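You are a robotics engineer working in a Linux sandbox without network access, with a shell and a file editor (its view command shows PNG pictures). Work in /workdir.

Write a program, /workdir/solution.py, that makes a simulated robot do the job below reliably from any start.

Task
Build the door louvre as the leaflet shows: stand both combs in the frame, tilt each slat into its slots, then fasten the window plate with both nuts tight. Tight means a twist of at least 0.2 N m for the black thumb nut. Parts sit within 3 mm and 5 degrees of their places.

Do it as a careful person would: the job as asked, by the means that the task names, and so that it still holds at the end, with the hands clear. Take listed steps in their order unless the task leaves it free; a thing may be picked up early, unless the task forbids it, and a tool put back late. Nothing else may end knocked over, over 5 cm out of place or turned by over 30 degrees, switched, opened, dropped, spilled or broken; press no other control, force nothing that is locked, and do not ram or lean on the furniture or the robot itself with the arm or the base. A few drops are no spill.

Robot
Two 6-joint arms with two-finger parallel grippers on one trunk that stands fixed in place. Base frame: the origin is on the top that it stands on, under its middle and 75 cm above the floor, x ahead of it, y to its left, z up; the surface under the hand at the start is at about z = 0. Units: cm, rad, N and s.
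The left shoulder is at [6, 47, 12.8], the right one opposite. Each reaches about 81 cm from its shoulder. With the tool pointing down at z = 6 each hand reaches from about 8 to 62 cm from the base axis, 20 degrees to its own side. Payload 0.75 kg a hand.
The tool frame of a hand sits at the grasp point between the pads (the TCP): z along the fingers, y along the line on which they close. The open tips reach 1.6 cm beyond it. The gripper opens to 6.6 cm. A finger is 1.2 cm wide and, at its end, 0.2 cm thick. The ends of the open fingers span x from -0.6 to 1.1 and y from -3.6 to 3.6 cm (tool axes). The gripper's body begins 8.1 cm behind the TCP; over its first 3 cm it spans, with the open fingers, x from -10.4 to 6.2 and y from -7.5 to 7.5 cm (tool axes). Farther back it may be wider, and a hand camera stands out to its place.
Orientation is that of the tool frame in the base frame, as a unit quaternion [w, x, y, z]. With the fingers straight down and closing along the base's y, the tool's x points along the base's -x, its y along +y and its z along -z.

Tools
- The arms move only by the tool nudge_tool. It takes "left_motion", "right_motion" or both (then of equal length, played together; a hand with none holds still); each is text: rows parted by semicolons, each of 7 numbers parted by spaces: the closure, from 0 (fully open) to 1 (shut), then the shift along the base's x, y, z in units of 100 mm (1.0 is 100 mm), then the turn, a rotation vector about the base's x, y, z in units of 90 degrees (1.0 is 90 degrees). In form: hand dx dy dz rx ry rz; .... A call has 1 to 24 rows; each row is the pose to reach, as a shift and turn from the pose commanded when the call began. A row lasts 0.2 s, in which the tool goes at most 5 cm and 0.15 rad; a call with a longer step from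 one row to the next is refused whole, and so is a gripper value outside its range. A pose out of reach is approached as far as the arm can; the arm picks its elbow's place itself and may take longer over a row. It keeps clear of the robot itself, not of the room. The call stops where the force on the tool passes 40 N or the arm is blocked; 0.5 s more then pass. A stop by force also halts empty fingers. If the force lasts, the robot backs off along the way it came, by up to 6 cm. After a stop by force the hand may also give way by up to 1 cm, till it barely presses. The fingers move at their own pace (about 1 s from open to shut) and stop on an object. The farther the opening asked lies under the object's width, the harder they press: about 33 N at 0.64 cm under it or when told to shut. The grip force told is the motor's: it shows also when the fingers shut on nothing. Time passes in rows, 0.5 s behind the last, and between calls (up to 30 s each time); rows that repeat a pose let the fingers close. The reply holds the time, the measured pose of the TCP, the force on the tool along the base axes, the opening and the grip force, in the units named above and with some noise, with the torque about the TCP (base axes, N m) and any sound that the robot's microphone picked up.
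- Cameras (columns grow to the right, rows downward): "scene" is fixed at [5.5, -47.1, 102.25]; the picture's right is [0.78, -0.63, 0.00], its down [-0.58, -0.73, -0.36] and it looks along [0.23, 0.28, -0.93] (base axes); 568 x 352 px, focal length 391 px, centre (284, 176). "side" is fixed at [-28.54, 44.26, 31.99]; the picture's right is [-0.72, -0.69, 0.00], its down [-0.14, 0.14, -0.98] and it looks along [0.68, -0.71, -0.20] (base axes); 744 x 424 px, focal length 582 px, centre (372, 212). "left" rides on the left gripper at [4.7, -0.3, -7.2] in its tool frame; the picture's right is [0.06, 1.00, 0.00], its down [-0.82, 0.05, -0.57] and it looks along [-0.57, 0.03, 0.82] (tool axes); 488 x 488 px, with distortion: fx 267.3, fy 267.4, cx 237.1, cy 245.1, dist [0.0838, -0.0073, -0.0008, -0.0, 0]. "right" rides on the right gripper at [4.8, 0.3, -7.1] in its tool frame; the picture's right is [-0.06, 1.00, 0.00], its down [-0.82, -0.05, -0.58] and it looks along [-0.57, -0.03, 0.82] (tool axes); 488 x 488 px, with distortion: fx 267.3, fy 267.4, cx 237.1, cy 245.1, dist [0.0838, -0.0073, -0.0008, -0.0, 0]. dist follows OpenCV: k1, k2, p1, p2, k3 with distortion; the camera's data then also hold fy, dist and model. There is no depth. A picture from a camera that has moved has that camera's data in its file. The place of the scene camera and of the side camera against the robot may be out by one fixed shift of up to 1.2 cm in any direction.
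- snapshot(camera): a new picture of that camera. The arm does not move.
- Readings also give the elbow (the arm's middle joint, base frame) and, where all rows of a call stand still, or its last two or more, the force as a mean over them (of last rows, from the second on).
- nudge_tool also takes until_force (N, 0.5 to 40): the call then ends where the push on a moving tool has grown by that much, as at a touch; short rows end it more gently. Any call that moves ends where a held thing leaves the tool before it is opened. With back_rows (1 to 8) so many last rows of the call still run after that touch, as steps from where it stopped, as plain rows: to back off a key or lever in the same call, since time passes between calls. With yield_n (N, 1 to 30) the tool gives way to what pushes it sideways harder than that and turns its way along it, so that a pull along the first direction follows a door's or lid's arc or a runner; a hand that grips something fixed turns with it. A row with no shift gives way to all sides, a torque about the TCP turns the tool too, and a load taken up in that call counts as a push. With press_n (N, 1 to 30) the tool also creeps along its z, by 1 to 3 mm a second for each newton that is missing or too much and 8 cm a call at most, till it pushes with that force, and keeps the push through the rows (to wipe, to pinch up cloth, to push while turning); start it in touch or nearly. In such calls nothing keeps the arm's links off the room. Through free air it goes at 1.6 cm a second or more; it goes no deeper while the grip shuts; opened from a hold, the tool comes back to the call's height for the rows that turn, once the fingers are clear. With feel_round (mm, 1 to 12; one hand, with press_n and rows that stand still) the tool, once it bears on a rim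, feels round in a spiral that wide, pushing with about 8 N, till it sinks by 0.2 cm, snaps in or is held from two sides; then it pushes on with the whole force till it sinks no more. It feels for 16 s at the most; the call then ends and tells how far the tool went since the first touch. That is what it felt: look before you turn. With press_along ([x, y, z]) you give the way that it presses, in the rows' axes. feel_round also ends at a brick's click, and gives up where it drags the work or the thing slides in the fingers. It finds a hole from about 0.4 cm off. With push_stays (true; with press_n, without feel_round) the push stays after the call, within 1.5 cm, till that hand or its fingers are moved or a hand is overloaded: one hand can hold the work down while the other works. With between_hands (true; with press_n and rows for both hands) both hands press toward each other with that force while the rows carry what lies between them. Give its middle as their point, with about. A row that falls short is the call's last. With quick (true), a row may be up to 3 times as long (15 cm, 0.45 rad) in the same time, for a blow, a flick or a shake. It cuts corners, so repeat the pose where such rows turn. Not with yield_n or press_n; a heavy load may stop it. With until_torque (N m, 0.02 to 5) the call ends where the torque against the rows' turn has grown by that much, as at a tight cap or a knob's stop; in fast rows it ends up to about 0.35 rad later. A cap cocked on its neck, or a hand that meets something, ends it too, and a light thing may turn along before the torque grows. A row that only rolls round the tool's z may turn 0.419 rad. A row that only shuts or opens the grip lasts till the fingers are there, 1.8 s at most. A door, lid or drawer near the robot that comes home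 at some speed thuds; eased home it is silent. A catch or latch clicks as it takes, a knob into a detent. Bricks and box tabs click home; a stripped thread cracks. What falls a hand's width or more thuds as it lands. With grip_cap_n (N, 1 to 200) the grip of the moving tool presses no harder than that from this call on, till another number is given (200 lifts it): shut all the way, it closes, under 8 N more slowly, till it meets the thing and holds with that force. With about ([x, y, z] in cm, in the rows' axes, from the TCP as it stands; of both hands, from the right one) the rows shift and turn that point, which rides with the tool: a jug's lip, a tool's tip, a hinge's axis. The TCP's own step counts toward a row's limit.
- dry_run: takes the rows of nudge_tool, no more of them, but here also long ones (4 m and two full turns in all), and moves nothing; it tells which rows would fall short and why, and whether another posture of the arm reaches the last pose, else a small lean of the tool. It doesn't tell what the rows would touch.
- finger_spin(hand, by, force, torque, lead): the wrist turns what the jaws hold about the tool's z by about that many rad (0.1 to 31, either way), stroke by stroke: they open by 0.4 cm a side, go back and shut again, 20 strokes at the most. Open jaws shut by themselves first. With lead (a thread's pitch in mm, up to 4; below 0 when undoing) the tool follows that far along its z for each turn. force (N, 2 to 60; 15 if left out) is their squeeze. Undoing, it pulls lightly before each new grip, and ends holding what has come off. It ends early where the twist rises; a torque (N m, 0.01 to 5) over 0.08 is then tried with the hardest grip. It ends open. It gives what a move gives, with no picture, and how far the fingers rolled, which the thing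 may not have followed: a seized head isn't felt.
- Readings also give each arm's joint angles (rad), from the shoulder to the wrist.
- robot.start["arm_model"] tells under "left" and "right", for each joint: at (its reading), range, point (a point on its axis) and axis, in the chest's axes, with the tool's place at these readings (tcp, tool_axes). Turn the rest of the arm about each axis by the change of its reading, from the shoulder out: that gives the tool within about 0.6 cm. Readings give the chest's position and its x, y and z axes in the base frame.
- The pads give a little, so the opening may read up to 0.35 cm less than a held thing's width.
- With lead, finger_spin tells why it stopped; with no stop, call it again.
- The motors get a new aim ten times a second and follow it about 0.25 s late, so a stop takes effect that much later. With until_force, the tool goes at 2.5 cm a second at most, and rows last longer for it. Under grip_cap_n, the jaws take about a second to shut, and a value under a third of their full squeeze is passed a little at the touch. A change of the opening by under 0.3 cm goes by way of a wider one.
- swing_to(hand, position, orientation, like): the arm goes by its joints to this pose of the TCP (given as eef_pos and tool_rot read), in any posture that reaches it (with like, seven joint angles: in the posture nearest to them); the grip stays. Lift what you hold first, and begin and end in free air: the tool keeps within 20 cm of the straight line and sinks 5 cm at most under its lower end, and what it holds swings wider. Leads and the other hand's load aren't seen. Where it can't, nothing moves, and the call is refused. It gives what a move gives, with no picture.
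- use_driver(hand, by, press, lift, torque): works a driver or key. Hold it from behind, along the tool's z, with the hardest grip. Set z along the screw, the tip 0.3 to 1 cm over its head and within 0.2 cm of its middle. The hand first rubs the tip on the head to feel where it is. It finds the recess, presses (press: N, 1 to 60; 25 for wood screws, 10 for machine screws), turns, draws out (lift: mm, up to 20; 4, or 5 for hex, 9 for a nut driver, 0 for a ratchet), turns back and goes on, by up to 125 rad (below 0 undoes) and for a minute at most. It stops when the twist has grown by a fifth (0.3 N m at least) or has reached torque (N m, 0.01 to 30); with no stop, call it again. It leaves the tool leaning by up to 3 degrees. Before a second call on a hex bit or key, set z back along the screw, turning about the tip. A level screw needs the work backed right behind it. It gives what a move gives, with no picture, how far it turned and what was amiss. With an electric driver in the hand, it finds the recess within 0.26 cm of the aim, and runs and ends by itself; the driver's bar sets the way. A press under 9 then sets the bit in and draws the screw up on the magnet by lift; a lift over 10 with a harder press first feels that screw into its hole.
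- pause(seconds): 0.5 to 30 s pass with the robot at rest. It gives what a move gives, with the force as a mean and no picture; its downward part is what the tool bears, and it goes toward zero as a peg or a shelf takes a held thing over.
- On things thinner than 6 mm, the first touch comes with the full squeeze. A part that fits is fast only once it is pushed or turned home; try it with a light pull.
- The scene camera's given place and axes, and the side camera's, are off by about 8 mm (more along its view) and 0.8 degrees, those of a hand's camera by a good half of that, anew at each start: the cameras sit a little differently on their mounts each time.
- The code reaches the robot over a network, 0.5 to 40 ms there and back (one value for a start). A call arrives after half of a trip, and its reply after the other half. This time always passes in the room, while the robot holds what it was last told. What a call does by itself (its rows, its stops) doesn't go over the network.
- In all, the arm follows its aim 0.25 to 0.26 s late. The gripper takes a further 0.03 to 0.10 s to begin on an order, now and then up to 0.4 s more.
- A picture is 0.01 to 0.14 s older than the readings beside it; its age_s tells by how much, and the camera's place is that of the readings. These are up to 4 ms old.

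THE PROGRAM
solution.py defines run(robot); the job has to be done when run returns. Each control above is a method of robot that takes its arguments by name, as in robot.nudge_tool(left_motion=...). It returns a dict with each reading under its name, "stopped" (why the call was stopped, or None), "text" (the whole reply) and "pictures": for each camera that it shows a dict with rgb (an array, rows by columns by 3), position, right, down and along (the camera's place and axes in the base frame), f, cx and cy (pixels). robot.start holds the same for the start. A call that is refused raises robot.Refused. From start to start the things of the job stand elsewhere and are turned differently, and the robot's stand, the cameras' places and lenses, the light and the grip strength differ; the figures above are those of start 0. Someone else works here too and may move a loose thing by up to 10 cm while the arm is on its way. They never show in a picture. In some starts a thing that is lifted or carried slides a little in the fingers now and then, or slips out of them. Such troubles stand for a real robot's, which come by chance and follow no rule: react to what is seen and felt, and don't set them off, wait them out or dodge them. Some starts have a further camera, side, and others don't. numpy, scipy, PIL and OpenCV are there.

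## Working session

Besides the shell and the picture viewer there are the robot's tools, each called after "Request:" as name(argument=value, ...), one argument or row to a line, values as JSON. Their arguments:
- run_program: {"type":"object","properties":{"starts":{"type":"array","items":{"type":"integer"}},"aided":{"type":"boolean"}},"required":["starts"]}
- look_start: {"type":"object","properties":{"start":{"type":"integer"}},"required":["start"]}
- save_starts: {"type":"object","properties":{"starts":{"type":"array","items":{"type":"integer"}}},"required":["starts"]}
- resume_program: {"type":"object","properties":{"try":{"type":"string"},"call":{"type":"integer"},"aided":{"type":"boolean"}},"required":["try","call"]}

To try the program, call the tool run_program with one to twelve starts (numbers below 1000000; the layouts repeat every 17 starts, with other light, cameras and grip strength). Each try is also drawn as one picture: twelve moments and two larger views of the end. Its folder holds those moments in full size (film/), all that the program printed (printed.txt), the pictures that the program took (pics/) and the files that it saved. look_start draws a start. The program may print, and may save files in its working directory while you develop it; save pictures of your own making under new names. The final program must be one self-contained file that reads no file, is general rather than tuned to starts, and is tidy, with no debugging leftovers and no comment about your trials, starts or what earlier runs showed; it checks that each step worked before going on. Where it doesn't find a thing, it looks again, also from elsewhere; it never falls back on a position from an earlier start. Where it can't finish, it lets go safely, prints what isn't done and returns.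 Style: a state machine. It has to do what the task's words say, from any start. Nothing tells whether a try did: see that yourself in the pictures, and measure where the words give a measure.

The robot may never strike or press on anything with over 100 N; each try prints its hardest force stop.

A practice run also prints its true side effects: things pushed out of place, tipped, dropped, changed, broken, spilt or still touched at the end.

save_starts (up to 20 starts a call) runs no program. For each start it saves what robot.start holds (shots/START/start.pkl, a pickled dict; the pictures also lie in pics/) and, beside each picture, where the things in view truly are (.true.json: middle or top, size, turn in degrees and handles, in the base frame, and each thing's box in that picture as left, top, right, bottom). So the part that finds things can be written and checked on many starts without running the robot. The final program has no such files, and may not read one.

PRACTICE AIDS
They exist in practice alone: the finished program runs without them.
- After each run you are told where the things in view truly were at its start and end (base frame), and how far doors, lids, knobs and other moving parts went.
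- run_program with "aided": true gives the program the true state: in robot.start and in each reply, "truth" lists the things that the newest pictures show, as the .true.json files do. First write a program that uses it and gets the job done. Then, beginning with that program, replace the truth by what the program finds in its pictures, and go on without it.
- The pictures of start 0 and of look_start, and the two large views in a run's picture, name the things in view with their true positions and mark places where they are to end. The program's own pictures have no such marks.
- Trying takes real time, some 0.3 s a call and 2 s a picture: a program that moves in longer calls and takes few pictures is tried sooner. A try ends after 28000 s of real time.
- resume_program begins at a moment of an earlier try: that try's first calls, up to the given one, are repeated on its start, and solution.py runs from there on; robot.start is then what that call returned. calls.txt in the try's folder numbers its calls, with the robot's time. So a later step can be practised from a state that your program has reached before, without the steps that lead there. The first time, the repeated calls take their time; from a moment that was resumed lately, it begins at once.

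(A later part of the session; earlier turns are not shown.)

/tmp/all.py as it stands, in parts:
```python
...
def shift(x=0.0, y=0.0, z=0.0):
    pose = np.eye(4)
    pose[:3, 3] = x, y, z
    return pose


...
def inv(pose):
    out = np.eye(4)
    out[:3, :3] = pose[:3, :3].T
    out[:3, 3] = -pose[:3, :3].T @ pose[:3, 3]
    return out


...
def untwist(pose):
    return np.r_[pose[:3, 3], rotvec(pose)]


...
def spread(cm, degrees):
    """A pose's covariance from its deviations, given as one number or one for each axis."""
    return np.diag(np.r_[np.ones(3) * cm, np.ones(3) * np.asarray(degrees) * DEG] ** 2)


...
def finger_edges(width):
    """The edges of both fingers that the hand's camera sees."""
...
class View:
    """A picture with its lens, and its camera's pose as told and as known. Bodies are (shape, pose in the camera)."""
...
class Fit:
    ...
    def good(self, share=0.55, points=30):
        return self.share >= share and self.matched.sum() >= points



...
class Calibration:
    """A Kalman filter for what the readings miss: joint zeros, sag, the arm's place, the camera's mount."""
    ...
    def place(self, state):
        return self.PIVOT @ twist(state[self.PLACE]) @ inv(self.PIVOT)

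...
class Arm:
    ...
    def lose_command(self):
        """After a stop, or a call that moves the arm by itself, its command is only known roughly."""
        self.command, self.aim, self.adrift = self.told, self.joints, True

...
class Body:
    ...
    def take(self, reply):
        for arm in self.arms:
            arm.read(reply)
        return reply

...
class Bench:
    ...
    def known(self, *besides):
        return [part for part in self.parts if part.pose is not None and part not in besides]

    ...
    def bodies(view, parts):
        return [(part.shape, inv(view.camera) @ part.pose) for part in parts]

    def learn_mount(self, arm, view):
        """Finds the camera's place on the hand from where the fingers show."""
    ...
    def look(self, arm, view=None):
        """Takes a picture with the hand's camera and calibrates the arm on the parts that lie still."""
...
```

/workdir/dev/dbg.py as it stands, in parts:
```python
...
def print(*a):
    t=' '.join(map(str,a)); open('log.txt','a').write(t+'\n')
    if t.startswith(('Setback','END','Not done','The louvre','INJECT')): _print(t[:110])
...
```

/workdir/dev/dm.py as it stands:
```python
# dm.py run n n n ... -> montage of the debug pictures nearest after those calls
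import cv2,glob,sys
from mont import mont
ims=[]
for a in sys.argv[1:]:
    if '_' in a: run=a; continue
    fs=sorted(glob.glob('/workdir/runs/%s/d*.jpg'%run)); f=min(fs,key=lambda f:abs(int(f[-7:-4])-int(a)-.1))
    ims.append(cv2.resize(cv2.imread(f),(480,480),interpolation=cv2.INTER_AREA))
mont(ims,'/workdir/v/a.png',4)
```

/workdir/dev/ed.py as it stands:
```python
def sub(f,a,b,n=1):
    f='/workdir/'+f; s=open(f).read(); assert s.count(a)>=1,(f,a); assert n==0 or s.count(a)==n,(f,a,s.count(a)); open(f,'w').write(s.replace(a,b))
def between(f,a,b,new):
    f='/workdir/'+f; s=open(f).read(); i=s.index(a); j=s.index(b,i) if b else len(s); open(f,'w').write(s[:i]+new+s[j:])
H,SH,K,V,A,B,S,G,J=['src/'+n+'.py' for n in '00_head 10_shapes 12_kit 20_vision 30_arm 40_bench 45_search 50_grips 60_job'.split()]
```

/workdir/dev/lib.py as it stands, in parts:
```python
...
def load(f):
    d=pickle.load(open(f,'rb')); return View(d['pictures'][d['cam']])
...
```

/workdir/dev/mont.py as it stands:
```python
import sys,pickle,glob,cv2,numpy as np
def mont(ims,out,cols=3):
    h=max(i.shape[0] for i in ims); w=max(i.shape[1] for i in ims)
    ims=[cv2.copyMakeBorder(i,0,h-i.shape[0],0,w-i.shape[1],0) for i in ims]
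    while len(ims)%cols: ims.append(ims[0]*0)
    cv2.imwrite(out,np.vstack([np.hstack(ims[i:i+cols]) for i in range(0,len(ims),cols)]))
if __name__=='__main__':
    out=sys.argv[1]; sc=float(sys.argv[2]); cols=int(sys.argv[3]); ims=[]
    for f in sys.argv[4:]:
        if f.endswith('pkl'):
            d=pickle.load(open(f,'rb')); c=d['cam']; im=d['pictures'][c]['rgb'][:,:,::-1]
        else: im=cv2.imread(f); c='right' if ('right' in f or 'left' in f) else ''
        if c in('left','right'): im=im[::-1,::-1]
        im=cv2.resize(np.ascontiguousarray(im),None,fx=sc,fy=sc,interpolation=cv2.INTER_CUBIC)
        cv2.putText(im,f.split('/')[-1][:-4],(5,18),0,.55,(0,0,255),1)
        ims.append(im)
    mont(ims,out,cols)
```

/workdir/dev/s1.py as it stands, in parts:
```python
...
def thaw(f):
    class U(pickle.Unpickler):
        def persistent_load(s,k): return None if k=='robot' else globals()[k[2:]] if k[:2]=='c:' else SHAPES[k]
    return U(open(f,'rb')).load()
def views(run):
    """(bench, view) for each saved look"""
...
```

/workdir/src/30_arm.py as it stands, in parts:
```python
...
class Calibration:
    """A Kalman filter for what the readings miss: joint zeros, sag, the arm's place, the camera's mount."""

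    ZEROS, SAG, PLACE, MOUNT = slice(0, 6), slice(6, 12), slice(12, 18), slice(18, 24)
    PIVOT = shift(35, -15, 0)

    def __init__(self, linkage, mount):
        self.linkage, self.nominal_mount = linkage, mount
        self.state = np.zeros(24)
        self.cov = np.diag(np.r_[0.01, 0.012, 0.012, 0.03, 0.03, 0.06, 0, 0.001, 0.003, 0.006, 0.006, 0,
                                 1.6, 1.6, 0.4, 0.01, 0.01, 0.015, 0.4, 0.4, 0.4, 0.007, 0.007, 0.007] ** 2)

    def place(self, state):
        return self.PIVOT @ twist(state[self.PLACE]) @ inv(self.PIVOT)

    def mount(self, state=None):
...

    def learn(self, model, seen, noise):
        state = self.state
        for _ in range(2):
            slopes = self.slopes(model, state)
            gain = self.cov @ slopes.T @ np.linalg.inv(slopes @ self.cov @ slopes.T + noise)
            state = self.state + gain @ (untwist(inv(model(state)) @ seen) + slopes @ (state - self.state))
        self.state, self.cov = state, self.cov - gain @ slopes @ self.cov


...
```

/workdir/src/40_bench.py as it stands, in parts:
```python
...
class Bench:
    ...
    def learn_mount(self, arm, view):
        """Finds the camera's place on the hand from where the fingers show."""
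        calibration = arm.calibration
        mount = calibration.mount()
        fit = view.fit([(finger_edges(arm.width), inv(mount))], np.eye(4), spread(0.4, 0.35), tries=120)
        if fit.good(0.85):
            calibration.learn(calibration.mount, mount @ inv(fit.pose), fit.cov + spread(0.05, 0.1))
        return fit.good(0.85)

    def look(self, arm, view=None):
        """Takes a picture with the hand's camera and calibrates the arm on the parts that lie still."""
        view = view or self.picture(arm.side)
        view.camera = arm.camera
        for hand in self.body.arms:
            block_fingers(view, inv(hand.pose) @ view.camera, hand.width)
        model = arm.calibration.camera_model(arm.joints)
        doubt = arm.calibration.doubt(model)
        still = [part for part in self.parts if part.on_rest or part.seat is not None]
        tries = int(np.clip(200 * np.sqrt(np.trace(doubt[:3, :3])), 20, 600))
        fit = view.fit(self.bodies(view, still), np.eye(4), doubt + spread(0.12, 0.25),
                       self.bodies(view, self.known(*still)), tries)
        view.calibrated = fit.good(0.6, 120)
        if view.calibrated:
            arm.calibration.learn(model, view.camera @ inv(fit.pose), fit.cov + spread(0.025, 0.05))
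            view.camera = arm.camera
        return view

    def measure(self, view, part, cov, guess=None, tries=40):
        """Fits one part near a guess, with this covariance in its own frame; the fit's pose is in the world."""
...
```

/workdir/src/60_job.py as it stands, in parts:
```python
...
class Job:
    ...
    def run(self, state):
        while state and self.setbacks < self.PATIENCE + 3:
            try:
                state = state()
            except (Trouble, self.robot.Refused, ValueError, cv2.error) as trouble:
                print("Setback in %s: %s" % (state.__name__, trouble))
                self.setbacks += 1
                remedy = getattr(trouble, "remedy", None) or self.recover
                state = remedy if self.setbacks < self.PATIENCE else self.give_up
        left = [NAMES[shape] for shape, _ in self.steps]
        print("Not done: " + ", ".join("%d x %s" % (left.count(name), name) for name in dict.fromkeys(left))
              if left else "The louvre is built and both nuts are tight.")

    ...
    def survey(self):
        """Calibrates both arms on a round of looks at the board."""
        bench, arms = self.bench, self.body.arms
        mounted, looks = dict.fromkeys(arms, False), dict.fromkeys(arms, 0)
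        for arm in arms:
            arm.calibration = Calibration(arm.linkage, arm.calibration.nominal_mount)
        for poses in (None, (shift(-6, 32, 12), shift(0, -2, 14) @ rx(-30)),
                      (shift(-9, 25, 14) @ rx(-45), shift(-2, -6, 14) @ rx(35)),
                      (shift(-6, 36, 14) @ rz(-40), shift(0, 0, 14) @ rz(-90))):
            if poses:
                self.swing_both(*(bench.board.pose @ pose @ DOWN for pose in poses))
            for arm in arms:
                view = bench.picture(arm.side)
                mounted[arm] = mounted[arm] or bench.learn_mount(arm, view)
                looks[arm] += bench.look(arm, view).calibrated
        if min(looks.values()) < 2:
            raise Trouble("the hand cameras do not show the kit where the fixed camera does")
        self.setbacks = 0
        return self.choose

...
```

```bash
cd /workdir/runs; for r in 02[0128]_start*; do echo -n "$r: "; awk '$2=="look"{n++; if($4<0.6||$5<120){printf "%s%s(%s,%s) ",$1,$3,$4,$5}} END{print " of",n}' $r/log.txt | cut -c1-300; done; nproc
```

```text
020_start22: 020_start24: 020_start25: 020_start30: 021_start51: 021_start52: 021_start54: 021_start55: 021_start57: 021_start60: 021_start61: 021_start62: 021_start63: 021_start65: 021_start66: 021_start67: 022_start70: 1l(0.00,0) 346l(0.78,90) 348l(0.83,74) 352l(1.00,49) 372l(0.93,50) 386l(0.70,81) 388l(0.91,78) 392l(1.00,50) 412l(0.94,50)  of 138
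022_start71: 282r(0.95,89) 286r(1.00,31)  of 92
022_start72: 64r(0.94,117)  of 120
022_start73: 65r(0.95,119) 197r(0.62,36)  of 90
022_start74: 270r(0.92,78) 308r(0.93,75)  of 116
022_start75: 102r(0.98,118) 134r(0.93,56) 166r(1.00,23) 170r(0.71,65) 198r(0.96,101) 230r(0.90,63)  of 104
022_start76: 65r(0.96,117)  of 71
022_start77: 1l(0.00,0) 258r(0.96,89) 288r(0.92,93) 290r(1.00,41) 334r(0.95,84)  of 123
028_start78: 9l(0.35,875) 37l(0.13,92) 45l(0.17,160) 54l(0.21,228) 61l(0.29,85) 67l(0.21,154) 87l(0.11,101) 96l(0.10,91) 104l(0.12,45) 112l(0.13,120)  of 61
028_start79: 82r(0.94,112) 294l(0.95,77) 374l(0.72,114) 386l(0.73,111) 398l(0.86,88) 630r(0.84,74) 632r(0.87,41) 638l(0.99,78) 676r(0.88,77) 678r(0.83,38) 684l(0.97,78) 708r(0.91,98) 710r(1.00,24) 712r(0.84,58) 716l(0.99,98)  of 197
028_start80: 373l(0.82,94) 414r(0.95,105) 424r(0.89,86) 438r(0.85,119) 442r(0.96,107) 448r(0.83,115) 450r(0.86,91) 459r(0.82,117) 477r(0.91,108) 487l(1.00,91) 489l(0.95,84) 491l(0.00,0) 493l(0.00,0) 495l(1.00,12)  of 133
028_start81: 105r(0.96,114) 257l(0.83,64) 394l(0.46,52) 642l(1.00,100) 646r(0.89,109) 648r(0.88,77) 650r(0.86,42) 684r(0.97,117) 686l(0.86,96) 692l(0.97,67) 698r(0.91,110) 700r(0.90,57)  of 201
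028_start82:  of 128
028_start83: 347l(0.92,99)  of 125
028_start84: 32l(0.86,31) 239l(0.53,114) 261l(0.28,61) 284r(0.58,129) 341l(0.59,284) 359l(0.00,0) 361l(1.00,13) 363l(0.00,0) 494r(0.91,61) 504l(0.00,0) 506l(0.00,0) 508l(0.00,0) 510l(0.00,0) 516l(0.00,0) 518l(0.00,0) 520l(0.00,0) 522l(0.00,0) 528l(0.00,0) 530l(0.00,0) 532l(0.00,0) 534l(0.00,0) 540l(0.00,0) 542l(
028_start85: 181l(0.95,116)  of 142
2awk: fatal: cannot open file `020_start22/log.txt' for reading: No such file or directory
awk: fatal: cannot open file `020_start24/log.txt' for reading: No such file or directory
awk: fatal: cannot open file `020_start25/log.txt' for reading: No such file or directory
awk: fatal: cannot open file `020_start30/log.txt' for reading: No such file or directory
awk: fatal: cannot open file `021_start51/log.txt' for reading: No such file or directory
awk: fatal: cannot open file `021_start52/log.txt' for reading: No such file or directory
awk: fatal: cannot open file `021_start54/log.txt' for reading: No such file or directory
awk: fatal: cannot open file `021_start55/log.txt' for reading: No such file or directory
awk: fatal: cannot open file `021_start57/log.txt' for reading: No such file or directory
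awk: fatal: cannot open file `021_start60/log.txt' for reading: No such file or directory
awk: fatal: cannot open file `021_start61/log.txt' for reading: No such file or directory
awk: fatal: cannot open file `021_start62/log.txt' for reading: No such file or directory
awk: fatal: cannot open file `021_start63/log.txt' for reading: No such file or directory
awk: fatal: cannot open file `021_start65/log.txt' for reading: No such file or directory
awk: fatal: cannot open file `021_start66/log.txt' for reading: No such file or directory
awk: fatal: cannot open file `021_start67/log.txt' for reading: No such file or directory
```

```bash
cd /workdir/dev; cat > /tmp/e.py <<'E'
from ed import *
between(A,"        self.state = np.zeros(24)\n","    def place(self, state)","""        self.state, self.cov = np.zeros(24), np.diag(self.DEVIATIONS ** 2)

""")
sub(A,"""    PIVOT = shift(35, -15, 0)
""","""    PIVOT = shift(35, -15, 0)
    DEVIATIONS = np.r_[0.01, 0.012, 0.012, 0.03, 0.03, 0.06, 0, 0.001, 0.003, 0.006, 0.006, 0,
                       1.6, 1.6, 0.4, 0.01, 0.01, 0.015, 0.4, 0.4, 0.5, 0.007, 0.007, 0.007]
""")
sub(A,"""    def learn(self, model, seen, noise):
        state = self.state
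""","""    def reopen(self):
        \"\"\"Takes back some of its trust in what it has learnt of the arm.\"\"\"
        self.cov[:18, :18] += np.diag(0.4 * self.DEVIATIONS[:18]) ** 2

    def learn(self, model, seen, noise):
        state = self.state
""")
between(B,"        calibration = arm.calibration\n        mount = calibration.mount()","    def look(","""        calibration, mount = arm.calibration, arm.calibration.mount()
        for _ in range(3):
            fit = view.fit([(finger_edges(arm.width), inv(mount))], np.eye(4), spread(0.4, 0.35), tries=120)
            mount = mount @ inv(fit.pose)
            if fit.good(0.85):
                calibration.learn(calibration.mount, mount, fit.cov + spread(0.05, 0.1))
                return True
        return False

""")
between(B,"        view.calibrated = fit.good(0.6, 120)\n","        if view.calibrated:","""        view.calibrated = fit.good(0.6, 120)
        if fit.share < 0.6 and fit.visible.sum() > 250:
            fit = view.fit(bodies, np.eye(4), 9 * doubt + spread(0.4, 1), screens, 800)
            view.calibrated = fit.good(0.72, 200)
            if view.calibrated:
                arm.calibration.reopen()
""")
sub(B,"""        fit = view.fit(self.bodies(view, still), np.eye(4), doubt + spread(0.12, 0.25),
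                       self.bodies(view, self.known(*still)), tries)
""","""        bodies, screens = self.bodies(view, still), self.bodies(view, self.known(*still))
        fit = view.fit(bodies, np.eye(4), doubt + spread(0.12, 0.25), screens, tries)
""")
sub(J,"""        for arm in arms:
            arm.calibration = Calibration(arm.linkage, arm.calibration.nominal_mount)
""","""        self.body.take(self.robot.pause(seconds=0.5))
        for arm in arms:
            arm.calibration = Calibration(arm.linkage, arm.calibration.nominal_mount)
            arm.lose_command()
""")
sub(J,"except (Trouble, self.robot.Refused, ValueError, cv2.error) as trouble:","except Exception as trouble:")
E
PYTHONPATH=. python3 /tmp/e.py; cat > q23.py <<'E'
from s1 import *
D=np.array([1,1,1,57.3,57.3,57.3])
for run,side in (('021_start63',1),('021_start65',0),('020_start30',0)):
    run='/workdir/runs/'+run
    for i in range(4):
        job,_=thaw(sorted(glob.glob(run+'/s*.pkl'))[0]); arm=job.body.arms[side]
        f=sorted(glob.glob(run+'/pics/*_%s.json'%arm.side))[1+i]
        v=View(dict(json.load(open(f)),rgb=cv2.imread(f[:-4]+'png')[:,:,::-1]))
        print(run[-7:],job.bench.learn_mount(arm,v),arm.calibration.state[18:]*D)
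for run,ns in (('028_start78',(9,37,45,54)),('028_start84',(239,261,284,341)),('028_start81',(394,))):
    V=dict(views(run))
    for n in ns:
        k=[k for k in V if k[1:4]=='%03d'%n][0]; b,v=V[k](); arm=b.body.left if k[-1]=='l' else b.body.right
        c=arm.camera; t=time.time(); v=b.look(arm,v); print(run,k,v.calibrated,untwist(inv(c)@arm.camera)*D,'%.1fs'%(time.time()-t))
E
python3 q23.py
```

```text
start63 True [-0.57 -0.01  1.2   0.2  -0.23  0.05]
start63 False [0. 0. 0. 0. 0. 0.]
start63 True [-0.57 -0.01  1.2   0.19 -0.24  0.08]
start63 True [-0.57 -0.    1.19  0.22 -0.19  0.08]
start65 False [0. 0. 0. 0. 0. 0.]
start65 True [-0.03 -0.44  1.26  0.21  0.02 -0.21]
start65 True [-0.03 -0.45  1.26  0.15  0.03 -0.26]
start65 True [-0.04 -0.45  1.27  0.16  0.11 -0.21]
start30 True [-0.01 -0.01  0.96  0.34  0.28  0.13]
start30 True [ 0.01 -0.02  0.95  0.26  0.21  0.13]
start30 True [ 0.02 -0.03  0.95  0.21  0.14  0.1 ]
start30 True [-0.   -0.03  0.96  0.21  0.25  0.12]
028_start78 v009l True [ 0.46  0.09 -0.07 -0.88  1.36 -0.15] 1.3s
028_start78 v037l True [ 0.72  0.17 -0.62 -0.78  4.01  1.28] 0.9s
028_start78 v045l True [ 0.58 -0.05 -0.3  -1.26  3.56 -0.13] 0.9s
028_start78 v054l True [ 0.5  -0.03 -0.07 -1.57  3.15 -0.9 ] 0.8s
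028_start84 v239l False [0. 0. 0. 0. 0. 0.] 0.1s
028_start84 v261l False [0. 0. 0. 0. 0. 0.] 0.1s
028_start84 v284r False [0. 0. 0. 0. 0. 0.] 0.1s
028_start84 v341l False [0. 0. 0. 0. 0. 0.] 0.7s
028_start81 v394l False [0. 0. 0. 0. 0. 0.] 0.1s
```

```bash
cd /workdir/runs/028_start79; grep "== [srhpc]\|find\|grasp\|Setb\|INJ\|TRUTH" log.txt | tail -75 | cut -c1-220
```

```text
           find    0 4s [] TRUE 
           find    0 4s [] TRUE 
           find    0 4s [] TRUE 
           find    0 2s [] TRUE 
           find    0 4s [] TRUE 
           find    0 5s ['0.76 [ 39.6 -35.7   6.9] y54 p6 r57'] TRUE black thumb nut [39.2, -35.5, 7.0] y-90.0 t0
== pick call 604 t 1102 real 1976 steps left 1
INJECT shove
Setback in pick: no hand can take the part as it lies
== shove call 604 t 1102 real 1976 steps left 1
== search call 608 t 1118 real 1994 steps left 1
           find    0 3s [] TRUE 
           find    0 2s [] TRUE 
           find    0 4s [] TRUE 
           find    0 4s [] TRUE 
           find    0 5s [] TRUE 
           find    0 4s [] TRUE 
           find    0 4s [] TRUE 
           find    0 3s [] TRUE 
           find    0 4s [] TRUE 
           find    0 6s [] TRUE 
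           find    0 0s [] TRUE 
           find    0 0s [] TRUE 
           find    0 1s [] TRUE 
           find    0 4s [] TRUE 
           find    0 2s [] TRUE 
           find    0 2s [] TRUE 
Setback in search: the thumb nut is nowhere to be seen
== recover call 640 t 1205 real 2137 steps left 1
== search call 640 t 1205 real 2137 steps left 1
           find    0 6s [] TRUE 
           find    0 2s [] TRUE 
           find    0 4s [] TRUE 
           find    0 3s ['0.74 [ 39.3 -33.9   7.6] y142 p5 r48'] TRUE black thumb nut [39.8, -33.4, 6.4] y-73.0 t48
== pick call 648 t 1227 real 2179 steps left 1
           find    0 4s ['0.78 [ 39.9 -33.3   6.5] y142 p5 r47'] TRUE black thumb nut [39.8, -33.4, 6.4] y-73.0 t48
Setback in pick: no hand can take the part as it lies
== shove call 650 t 1233 real 2191 steps left 1
== search call 654 t 1247 real 2214 steps left 1
           find    0 2s [] TRUE 
           find    0 3s [] TRUE 
           find    0 2s [] TRUE 
           find    0 3s [] TRUE 
           find    0 4s [] TRUE 
           find    0 3s [] TRUE 
           find    0 2s [] TRUE 
           find    0 4s [] TRUE 
           find    0 4s [] TRUE 
           find    0 3s [] TRUE 
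           find    0 0s [] TRUE 
           find    0 0s [] TRUE 
           find    0 1s [] TRUE 
           find    0 5s [] TRUE 
           find    0 2s [] TRUE 
           find    0 1s [] TRUE 
Setback in search: the thumb nut is nowhere to be seen
== recover call 686 t 1326 real 2343 steps left 1
== search call 686 t 1326 real 2343 steps left 1
           find    0 3s [] TRUE 
           find    0 2s [] TRUE 
           find    0 4s [] TRUE 
           find    0 4s [] TRUE 
           find    0 5s [] TRUE 
           find    0 4s [] TRUE 
           find    0 4s [] TRUE 
           find    0 4s [] TRUE 
           find    0 3s [] TRUE 
           find    0 4s [] TRUE 
           find    0 0s [] TRUE 
           find    0 0s [] TRUE 
           find    0 0s [] TRUE 
           find    0 3s [] TRUE 
           find    0 2s [] TRUE 
           find    0 3s [] TRUE 
Setback in search: the thumb nut is nowhere to be seen
```

```bash
cd /workdir/runs/028_start79; grep -n "INJ" log.txt | tail -4;  grep "== [srhpc]\|find\|grasp\|Setb\|INJ\|TRUTH" log.txt | tail -120 | head -48 | cut -c1-220; cd /workdir/dev; python3 dm.py 028_start79 594 604 610 612 648 650 656 658
```

```text
727:INJECT slat left pick at [23.3  1.8  8. ] w 0.0
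948:INJECT window plate right pick at [ 39.  -44.1   9.4] w 0.0
1133:INJECT thumb nut right pick at [ 42.4 -36.4  10.1] w 0.0
1186:INJECT shove
== carry_on call 469 t 848 real 1434 steps left 3
INJECT window plate right pick at [ 39.  -44.1   9.4] w 0.0
Setback in lay: a move was stopped
== recover call 472 t 851 real 1440 steps left 3
== search call 474 t 853 real 1442 steps left 3
           find    1 5s ['0.21 [ 36.1 -47.5   2.8] y179 p0 r0'] TRUE small window plate [36.2, -47.5, 2.8] y0.0 t0
           find    2 9s ['0.49 [ 36.1 -47.5   2.8] y179 p0 r0'] TRUE small window plate [36.2, -47.5, 2.8] y0.0 t0
           find    3 12s ['0.76 [ 36.1 -47.5   2.8] y179 p0 r0'] TRUE small window plate [36.2, -47.5, 2.8] y0.0 t0
== pick call 482 t 867 real 1486 steps left 3
           find    4 8s ['1.02 [ 36.1 -47.5   2.8] y179 p0 r0'] TRUE small window plate [36.2, -47.5, 2.8] y0.0 t0
           grasp   right 2.2 [ 36.1 -47.5   2.8] y179 p0 r0 tip [ 35.73 -42.41   2.3 ] z [ 0. -0. -1.]
== carry_on call 487 t 884 real 1512 steps left 3
== check call 496 t 900 real 1545 steps left 3
   TRUTH small window plate [0.1 0.  0. ] 90.0 0   seen [ 0.05  0.03  0.05 -0.04  0.06  0.05]
== choose call 498 t 903 real 1552 steps left 2
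== search call 498 t 903 real 1552 steps left 2
           find    0 8s ['0.99 [ 17.  -19.9   0.8] y91 p6 r1'] TRUE black thumb nut [17.0, -19.8, 0.8] y54.0 t0
== pick call 500 t 906 real 1565 steps left 2
           find    0 7s ['0.92 [ 17.  -19.8   1. ] y0 p0 r0'] TRUE black thumb nut [17.0, -19.8, 0.8] y54.0 t0
           grasp   right 2.58 [ 17.  -19.8   1. ] y91 p0 r0 tip [ 16.94 -20.1    0.46] z [ 0. -0. -1.]
== carry_on call 506 t 925 real 1591 steps left 2
== check call 513 t 938 real 1621 steps left 2
   TRUTH black thumb nut [-0.1  0.   0.4] -18.0 0   seen [ 0.02 -0.03  0.51  0.02  0.18  0.  ]
== run_down call 515 t 939 real 1624 steps left 2
== check call 546 t 1003 real 1758 steps left 2
   TRUTH black thumb nut [-0.1  0.  -0.2] -18.0 0   seen [-0.   -0.03 -0.05 -0.03 -0.01  0.  ]
== check call 566 t 1022 real 1824 steps left 2
   TRUTH black thumb nut [-0.1  0.  -0.3] -44.0 0   seen [-0.   -0.03 -0.05 -0.04  0.15  0.  ]
== choose call 568 t 1024 real 1828 steps left 1
== search call 568 t 1024 real 1828 steps left 1
           find    0 6s [] TRUE 
           find    0 8s ['0.95 [ 31.2 -34.5   2.2] y0 p0 r0'] TRUE black thumb nut [31.2, -34.5, 2.0] y-90.0 t0
== pick call 572 t 1034 real 1855 steps left 1
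           find    0 6s ['0.86 [ 31.2 -34.5   2.2] y0 p0 r0'] TRUE black thumb nut [31.2, -34.5, 2.0] y-90.0 t0
           grasp   right 2.58 [ 31.2 -34.5   2.2] y0 p0 r0 tip [ 30.91 -34.51   1.53] z [-0.  0. -1.]
== carry_on call 579 t 1054 real 1887 steps left 1
INJECT thumb nut right pick at [ 42.4 -36.4  10.1] w 0.0
Setback in thread: a move was stopped
== recover call 582 t 1058 real 1897 steps left 1
== check call 584 t 1060 real 1899 steps left 1
   TRUTH black thumb nut [-3.2  0.8 -0.2] -90.0 0   seen None
Setback in check: the part is not in its seat
== recover call 590 t 1064 real 1906 steps left 1
== search call 590 t 1064 real 1906 steps left 1
           find    0 6s [] TRUE 
           find    0 4s [] TRUE 
           find    0 4s [] TRUE 
           find    0 4s [] TRUE 
```

View /workdir/v/a.png

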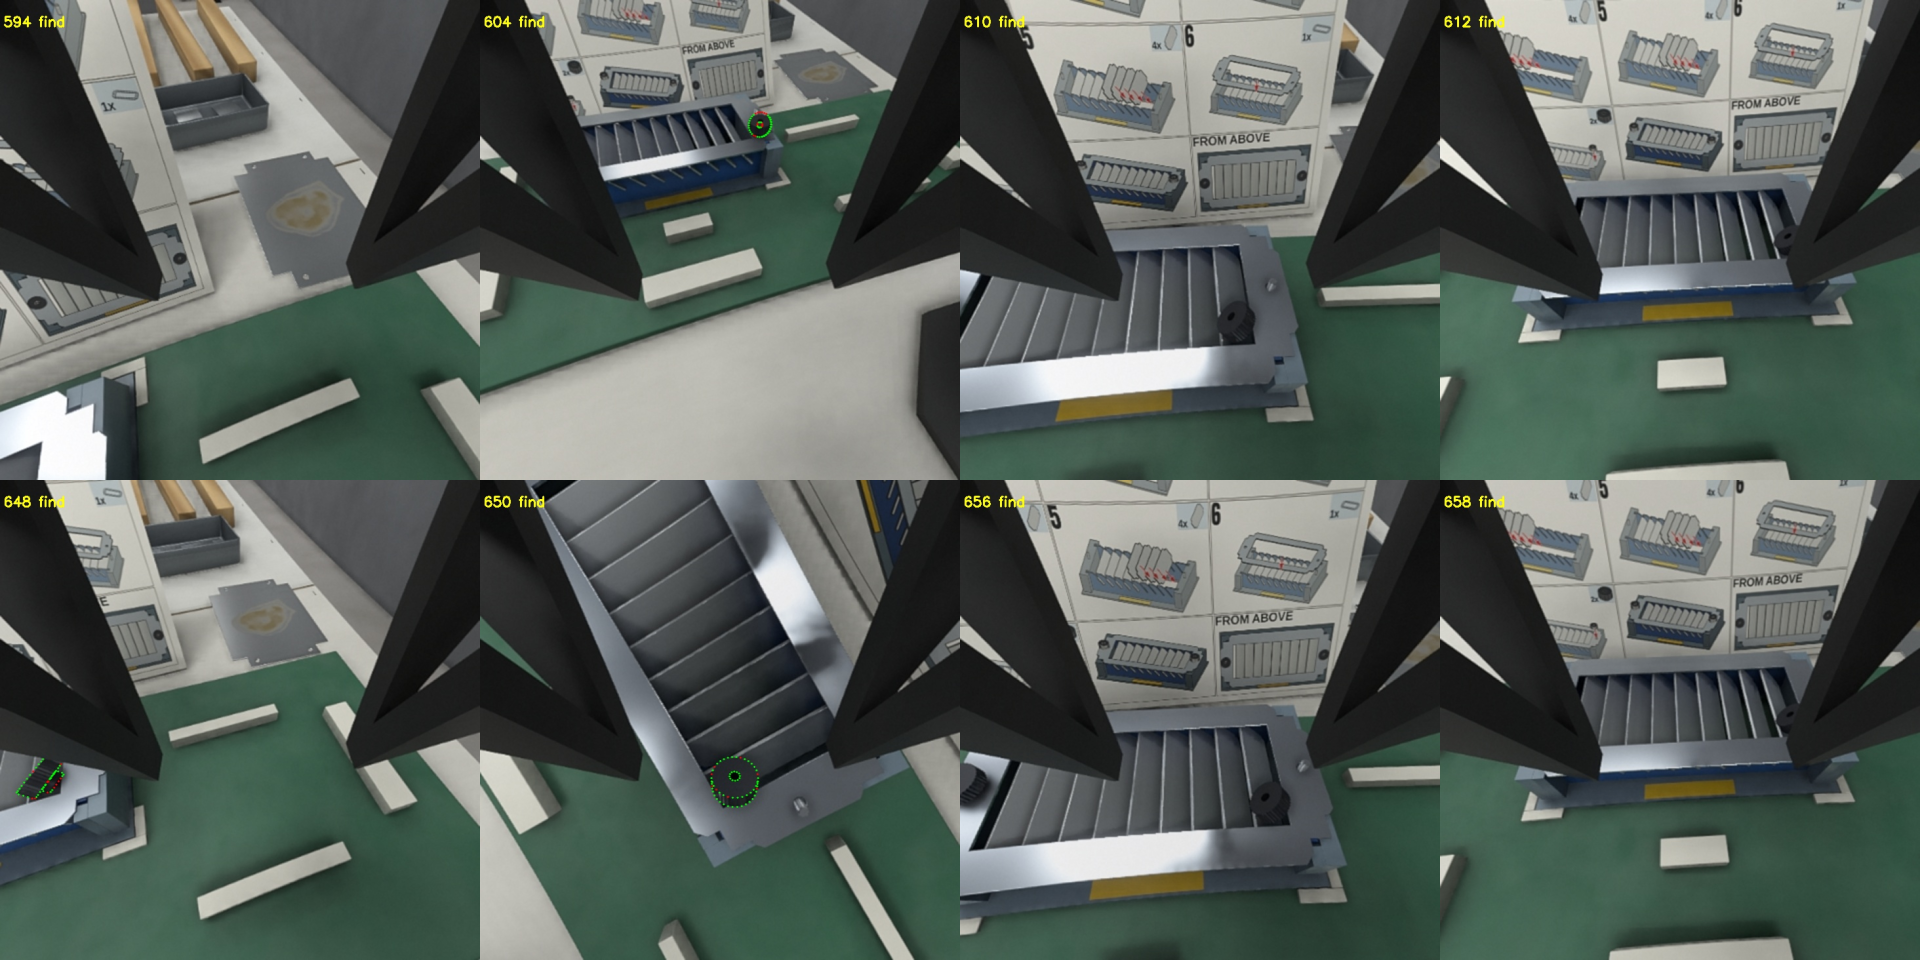

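```bash
cd /workdir/runs/028_start81; L=$(grep -n "INJ" log.txt | tail -1 | cut -d: -f1); tail -n +$((L-30)) log.txt | grep "== [srhpc]\|find\|grasp\|Setb\|INJ\|TRUTH\|SAYS" | cut -c1-200 | uniq -c | head -70
```

```text
      1 == check call 586 t 1139 real 2045 steps left 2
      1    TRUTH black thumb nut [-0.1  0.  -0.3] 11.0 0   seen [-0.   -0.03 -0.05  0.18  0.11 -0.  ]
      1 == choose call 588 t 1140 real 2048 steps left 1
      1 == pick call 588 t 1140 real 2048 steps left 1
      1            find    0 6s ['0.78 [19.6 -4.8  1.2] y101 p0 r89'] TRUE black thumb nut [19.7, -4.7, 1.3] y-78.0 t90
      1            grasp   right 2.58 [19.6 -4.8  1.2] y101 p0 r89 tip [19.45 -4.79  0.53] z [ 0.18  0.04 -0.98]
      1 == carry_on call 593 t 1152 real 2068 steps left 1
      1 == set_down call 593 t 1152 real 2068 steps left 1
      1 INJECT thumb nut right pick at [ 23.8 -10.4   6.2] w 0.0
      1 Setback in set_down: a move was stopped
      1 == recover call 596 t 1159 real 2084 steps left 1
      1 == search call 598 t 1161 real 2089 steps left 1
      1            find    0 5s ['0.86 [45.9 -9.   2.3] y3 p0 r88'] TRUE black thumb nut [45.8, -8.8, 2.5] y-177.0 t90
      1 == pick call 602 t 1166 real 2102 steps left 1
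      1            find    0 8s [] TRUE 
      1 Setback in pick: the part is not where it was
      1 == recover call 604 t 1174 real 2121 steps left 1
      1 == search call 604 t 1174 real 2121 steps left 1
      2            find    0 4s [] TRUE 
      2            find    0 3s [] TRUE 
      1            find    0 2s [] TRUE 
      1            find    0 4s ['0.79 [46.  -8.9  2.5] y2 p0 r88'] TRUE black thumb nut [45.8, -8.8, 2.5] y-177.0 t90
      1 == pick call 616 t 1209 real 2180 steps left 1
      1            find    0 5s [] TRUE 
      1 Setback in pick: the part is not where it was
      1 == recover call 618 t 1216 real 2193 steps left 1
      1 == search call 618 t 1216 real 2193 steps left 1
      5            find    0 3s [] TRUE 
      1            find    0 5s [] TRUE 
      1            find    0 3s [] TRUE 
      1            find    0 1s [] TRUE 
      3            find    0 4s [] TRUE 
      1            find    0 3s [] TRUE 
      1            find    0 4s [] TRUE 
      1            find    0 1s [] TRUE 
      2            find    0 0s [] TRUE 
      1 Setback in search: the thumb nut is nowhere to be seen
      1 == recover call 650 t 1303 real 2332 steps left 1
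      1 == search call 650 t 1303 real 2332 steps left 1
      1            find    0 4s [] TRUE 
      1            find    0 6s [] TRUE 
      1            find    0 4s [] TRUE 
      1            find    0 5s [] TRUE 
      1            find    0 3s [] TRUE 
      1            find    0 5s ['0.78 [46.  -8.9  2.5] y3 p0 r88'] TRUE black thumb nut [45.8, -8.8, 2.5] y-177.0 t90
      1 == pick call 662 t 1340 real 2400 steps left 1
      1            find    0 7s [] TRUE 
      1 Setback in pick: the part is not where it was
      1 == recover call 664 t 1348 real 2416 steps left 1
      1 == search call 664 t 1348 real 2416 steps left 1
      1            find    0 4s ['0.85 [45.9 -9.   2.3] y2 p0 r89'] TRUE black thumb nut [45.8, -8.8, 2.5] y-177.0 t90
      1 == pick call 666 t 1358 real 2430 steps left 1
      1            find    0 5s [] TRUE 
      1 Setback in pick: the part is not where it was
      1 == recover call 668 t 1366 real 2444 steps left 1
      1 == search call 668 t 1366 real 2444 steps left 1
      1            find    0 3s [] TRUE 
      1            find    0 4s [] TRUE 
      1            find    0 6s [] TRUE 
      3            find    0 4s [] TRUE 
      1            find    0 3s [] TRUE 
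      1            find    0 2s [] TRUE 
      2            find    0 4s [] TRUE 
      1            find    0 3s [] TRUE 
      1            find    0 4s [] TRUE 
      1            find    0 5s [] TRUE 
      1            find    0 1s [] TRUE 
      2            find    0 0s [] TRUE 
      1 Setback in search: the thumb nut is nowhere to be seen
      1 == recover call 700 t 1461 real 2594 steps left 1
```

```bash
cd /workdir/runs/028_start80; L=$(grep -n "INJ" log.txt | tail -1 | cut -d: -f1); tail -n +$((L-3)) log.txt | grep "== [srhpc]\|find\|grasp\|Setb\|INJ\|TRUTH\|SAYS\|push\|grip" | cut -c1-180 | uniq -c | head -100
```

```text
      1 == hand_over call 401 t 687 real 1162 steps left 5
      1  403 689.0 grip  l [-0.06 -0.07  0.    0.01  0.38  0.32] F [ 2.5 -4.2  0.1] w 4.56
      1  404 690.3 grip  l [-0.03  0.02  0.02  0.    0.    0.  ] F [ 2.5 -3.  -0.6] w 0.0
      1 INJECT slat left pick at [38.   8.8  7.7] w 0.0
      1 Setback in hand_over: a move was stopped
      1 == recover call 404 t 690 real 1167 steps left 5
      1  405 691.2 grip  l [-0.01  0.    0.02  0.   -0.   -0.  ] F [ 2.5 -3.2 -1.2] w 0.61
      1  406 692.5 push  l [ 0.05 -0.5   1.94 -1.99 -1.25 -0.2 ] F [-0.9  0.  -1. ] w 0.61
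      1 == search call 406 t 692 real 1169 steps left 5
      1            find    1 3s ['0.40 [42.5  9.9  2.2] y178 p0 r31'] TRUE louvre slat [42.5, 4.9, 2.1] y-90.0 t28
      1            find    2 3s ['0.76 [42.5  9.9  2.2] y178 p0 r27'] TRUE louvre slat [42.5, 4.9, 2.1] y-90.0 t28
      1 == pick call 412 t 703 real 1187 steps left 5
      1            find    3 7s ['1.14 [42.5  9.9  2.2] y178 p0 r28'] TRUE louvre slat [42.5, 4.9, 2.1] y-90.0 t28
      1  415 714.8 push  r [ 0.03  0.09  0.59  0.68  0.03 -0.23] F [-3.4 -5.6  1.4] w 4.9
      1            grasp   right 3.6 [42.5  9.9  2.2] y178 p0 r28 tip [39.47 10.18  1.76] z [ 0.01  0.47 -0.88]
      1  416 716.1 grip  r [ 0.1   0.17 -0.08  0.23 -0.06 -0.25] F [ 0.6 -0.1  2. ] w 0.0
      1 Setback in pick: the fingers did not close on the part
      1 == recover call 416 t 716 real 1208 steps left 5
      1  417 717.0 grip  r [ 0.01  0.01  0.    0.   -0.11 -0.03] F [-0.7 -0.3  2.6] w 0.61
      1  418 718.3 push  r [ 0.09  0.01 -0.31 -0.17  0.19  0.09] F [4.2 3.  0.3] w 0.61
      1 == search call 418 t 718 real 1213 steps left 5
      1            find    1 6s ['0.38 [42.5  9.9  2.2] y176 p0 r30'] TRUE louvre slat [42.5, 4.9, 2.2] y-92.0 t29
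      1            find    2 8s ['0.76 [42.5 10.   2.1] y177 p0 r25'] TRUE louvre slat [42.5, 4.9, 2.2] y-92.0 t29
      1 == pick call 422 t 724 real 1236 steps left 5
      1            find    3 8s ['1.17 [42.5 10.   2.1] y177 p0 r26'] TRUE louvre slat [42.5, 4.9, 2.2] y-92.0 t29
      1  425 738.4 push  r [ 0.12  0.35  1.01  0.94 -0.47 -0.02] F [-2.8 -4.   1.9] w 4.86
      1            grasp   right 3.6 [42.5 10.   2.1] y177 p0 r26 tip [41.54 10.22  1.65] z [ 0.03  0.44 -0.9 ]
      1  426 739.7 grip  r [ 0.02  0.04 -0.25  0.15  0.3  -0.28] F [-2.4 -3.2  2.7] w 0.0
      1 Setback in pick: the fingers did not close on the part
      1 == recover call 426 t 740 real 1260 steps left 5
      1  427 741.8 grip  r [-0.   -0.    0.01 -0.    0.08  0.13] F [-0.6 -1.3 -0.8] w 0.61
      1  428 743.1 push  r [ 0.03 -0.04 -0.33 -0.05  0.11 -0.03] F [ 3.4  4.3 -0.1] w 0.61
      1 == search call 428 t 743 real 1267 steps left 5
      1            find    1 2s ['0.39 [42.5  9.9  2.2] y176 p0 r28'] TRUE louvre slat [42.6, 4.9, 2.1] y-92.0 t28
      1            find    2 7s ['0.73 [42.6  9.9  2.2] y176 p0 r26'] TRUE louvre slat [42.6, 4.9, 2.1] y-92.0 t28
      1 == pick call 432 t 749 real 1285 steps left 5
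      1 Setback in pick: no hand can take the part as it lies
      1 == shove call 432 t 749 real 1285 steps left 5
      1  434 756.7 grip  l [ 0.1  -0.11 -0.   -0.23 -0.23  0.  ] F [-2.1  2.8  0.3] w 0.0
      1  435 761.7 push  l [-0.27 -0.22 -0.07 -0.1   0.03 -0.09] F [-4.3  5.1  1.6] w 0.0
      1  436 763.0 push  l [ 0.2   0.19 -0.54  0.43  0.25 -0.14] F [ 0.2 -0.7 -1.7] w 0.0
      1 == search call 436 t 763 real 1302 steps left 5
      1            find    1 5s ['0.30 [43.   9.9  2.2] y178 p0 r27'] TRUE louvre slat [43.0, 4.9, 2.1] y-90.0 t28
      1            find    2 3s ['0.58 [42.9  9.9  2.2] y178 p0 r27'] TRUE louvre slat [43.0, 4.9, 2.1] y-90.0 t28
      1 == pick call 440 t 769 real 1321 steps left 5
      1            find    3 14s ['1.02 [42.9  9.9  2.2] y178 p0 r27'] TRUE louvre slat [43.0, 4.9, 2.1] y-90.0 t28
      1  443 782.0 push  r [-0.02  0.1   0.54  0.35  0.19 -0.02] F [-5.1 -6.3  3.5] w 4.86
      1            grasp   right 3.6 [42.9  9.9  2.2] y178 p0 r27 tip [39.94 10.16  1.73] z [ 0.01  0.46 -0.89]
      1  444 783.2 grip  r [ 0.11  0.25  0.04  0.47 -0.2  -0.16] F [-1.9 -4.8  2.1] w 0.0
      1 Setback in pick: the fingers did not close on the part
      1 == recover call 444 t 783 real 1351 steps left 5
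      1  445 784.6 grip  r [ 0.01 -0.01 -0.01 -0.   -0.    0.  ] F [-0.5 -0.3  0.7] w 0.61
      1  446 785.9 push  r [-0.02  0.08 -0.16 -0.27 -0.25 -0.01] F [ 4.3  3.8 -0.5] w 0.61
      1 == search call 446 t 786 real 1356 steps left 5
      1            find    1 3s ['0.35 [43.1 10.   2. ] y175 p1 r25'] TRUE louvre slat [43.1, 4.9, 2.2] y-93.0 t29
      1            find    2 5s ['0.66 [43.1  9.9  2.1] y175 p0 r27'] TRUE louvre slat [43.1, 4.9, 2.2] y-93.0 t29
      1 == pick call 450 t 791 real 1372 steps left 5
      1            find    3 6s ['1.07 [43.1  9.9  2.2] y175 p0 r28'] TRUE louvre slat [43.1, 4.9, 2.2] y-93.0 t29
      1  454 809.0 push  r [ 0.41  0.17  1.33  1.07 -1.01 -0.22] F [-3.5 -5.   6.6] w 4.86
      1            grasp   right 3.6 [43.1  9.9  2.2] y175 p0 r28 tip [46.08  9.94  1.78] z [ 0.04  0.48 -0.88]
      1  455 810.3 grip  r [-0.08 -0.05 -0.94 -0.81  0.28 -0.05] F [-1.3 -2.2  1. ] w 0.0
      1 Setback in pick: the fingers did not close on the part
      1 == recover call 455 t 810 real 1398 steps left 5
      1  456 811.2 grip  r [-0.03 -0.02  0.   -0.12 -0.14  0.08] F [-2.7 -3.6  1.6] w 0.61
      1  457 812.5 push  r [ 0.03 -0.12 -0.39 -0.17  0.12 -0.01] F [ 4.7  5.2 -0.3] w 0.61
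      1 == search call 457 t 812 real 1402 steps left 5
      1            find    1 2s ['0.35 [43.1  9.8  2.1] y179 p0 r26'] TRUE louvre slat [43.0, 4.8, 2.1] y-90.0 t27
      1            find    2 3s ['0.69 [43.   9.8  2.1] y178 p0 r23'] TRUE louvre slat [43.0, 4.8, 2.1] y-90.0 t27
      1 == pick call 461 t 822 real 1417 steps left 5
      1 Setback in pick: no hand can take the part as it lies
      1 == shove call 461 t 822 real 1417 steps left 5
      1  463 829.1 grip  l [ 0.09 -0.14 -0.01 -0.11 -0.11 -0.  ] F [-2.3  3.3  0.1] w 0.0
      1  464 834.0 push  l [ 0.23  0.04  0.03 -0.01 -0.07  0.03] F [-3.7  4.  -0.2] w 0.0
      1  465 835.3 push  l [ 0.06 -0.03 -0.48  0.33  0.36 -0.03] F [-0.7 -0.2 -1.8] w 0.0
      1 == search call 465 t 835 real 1429 steps left 5
      1            find    1 1s ['0.24 [43.7  9.3  1.3] y177 p0 r0'] TRUE louvre slat [43.5, 4.3, 1.3] y-92.0 t0
      1            find    2 4s ['0.59 [43.6  9.3  1.4] y177 p0 r0'] TRUE louvre slat [43.5, 4.3, 1.3] y-92.0 t0
      1 == pick call 469 t 842 real 1443 steps left 5
      1 Setback in pick: no hand can take the part as it lies
      1 == shove call 469 t 842 real 1443 steps left 5
      1  471 849.6 grip  l [ 0.06  0.03 -0.02  0.23 -0.11  0.11] F [-3.   3.7 -0.2] w 0.0
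      1  472 854.5 push  l [-2.62 -1.5   0.1   0.11  1.31 -2.71] F [-16.5   8.9   4.2] w 0.0
      1  473 855.8 push  l [ 0.37  0.31 -0.62  0.68  0.22  0.3 ] F [-0.7  0.4 -2.2] w 0.0
      1 == search call 473 t 856 real 1459 steps left 5
      1            find    1 4s ['0.31 [42.8  8.9  2.7] y174 p8 r41'] TRUE louvre slat [43.5, 4.3, 1.3] y-92.0 t0
      1            find    2 8s ['0.45 [42.8  8.8  3. ] y174 p7 r11'] TRUE louvre slat [43.5, 4.3, 1.3] y-92.0 t0
      1            find    3 7s ['0.23 [43.3  8.9  2.6] y177 p0 r42'] TRUE louvre slat [43.5, 4.3, 1.3] y-92.0 t0
      1            find    4 6s ['0.28 [42.8 19.3  1.8] y0 p5 r70'] TRUE louvre slat [43.5, 4.3, 1.3] y-92.0 t0
      1 == pick call 481 t 876 real 1511 steps left 5
      1 Setback in pick: no hand can take the part as it lies
      1 == shove call 481 t 876 real 1511 steps left 5
      1  483 884.3 grip  l [-0.04  0.02 -0.    0.   -0.    0.12] F [ 3.6 -2.8  0.2] w 0.0
      1  484 889.4 push  l [-0.02 -0.03  0.13 -0.09  0.1   0.15] F [-2.4  2.  -0.1] w 0.0
      1  485 890.7 push  l [ 0.04  0.02 -0.11  0.31  0.26 -0.14] F [-0.8  0.1 -1. ] w 0.0
      1 == search call 485 t 891 real 1524 steps left 5
      1            find    1 6s [] TRUE 
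      1            find    1 8s ['0.14 [48.9 35.   1.2] y92 p15 r18'] TRUE louvre slat [43.5, 4.3, 1.3] y-92.0 t0
      1            find    2 8s ['0.20 [45.9 37.5  1.4] y89 p0 r67'] TRUE louvre slat [43.5, 4.3, 1.3] y-92.0 t0
      1            find    3 8s ['0.23 [46.4 36.6  1.9] y87 p1 r85'] TRUE louvre slat [43.5, 4.3, 1.3] y-92.0 t0
      1            find    4 8s ['0.34 [46.  38.1  1.8] y89 p0 r71'] TRUE louvre slat [43.5, 4.3, 1.3] y-92.0 t0
```

```bash
cd /workdir/dev; python3 dm.py 028_start80 410 414 469 475 028_start81 600 604 618 664
```

```text
(no output)
```

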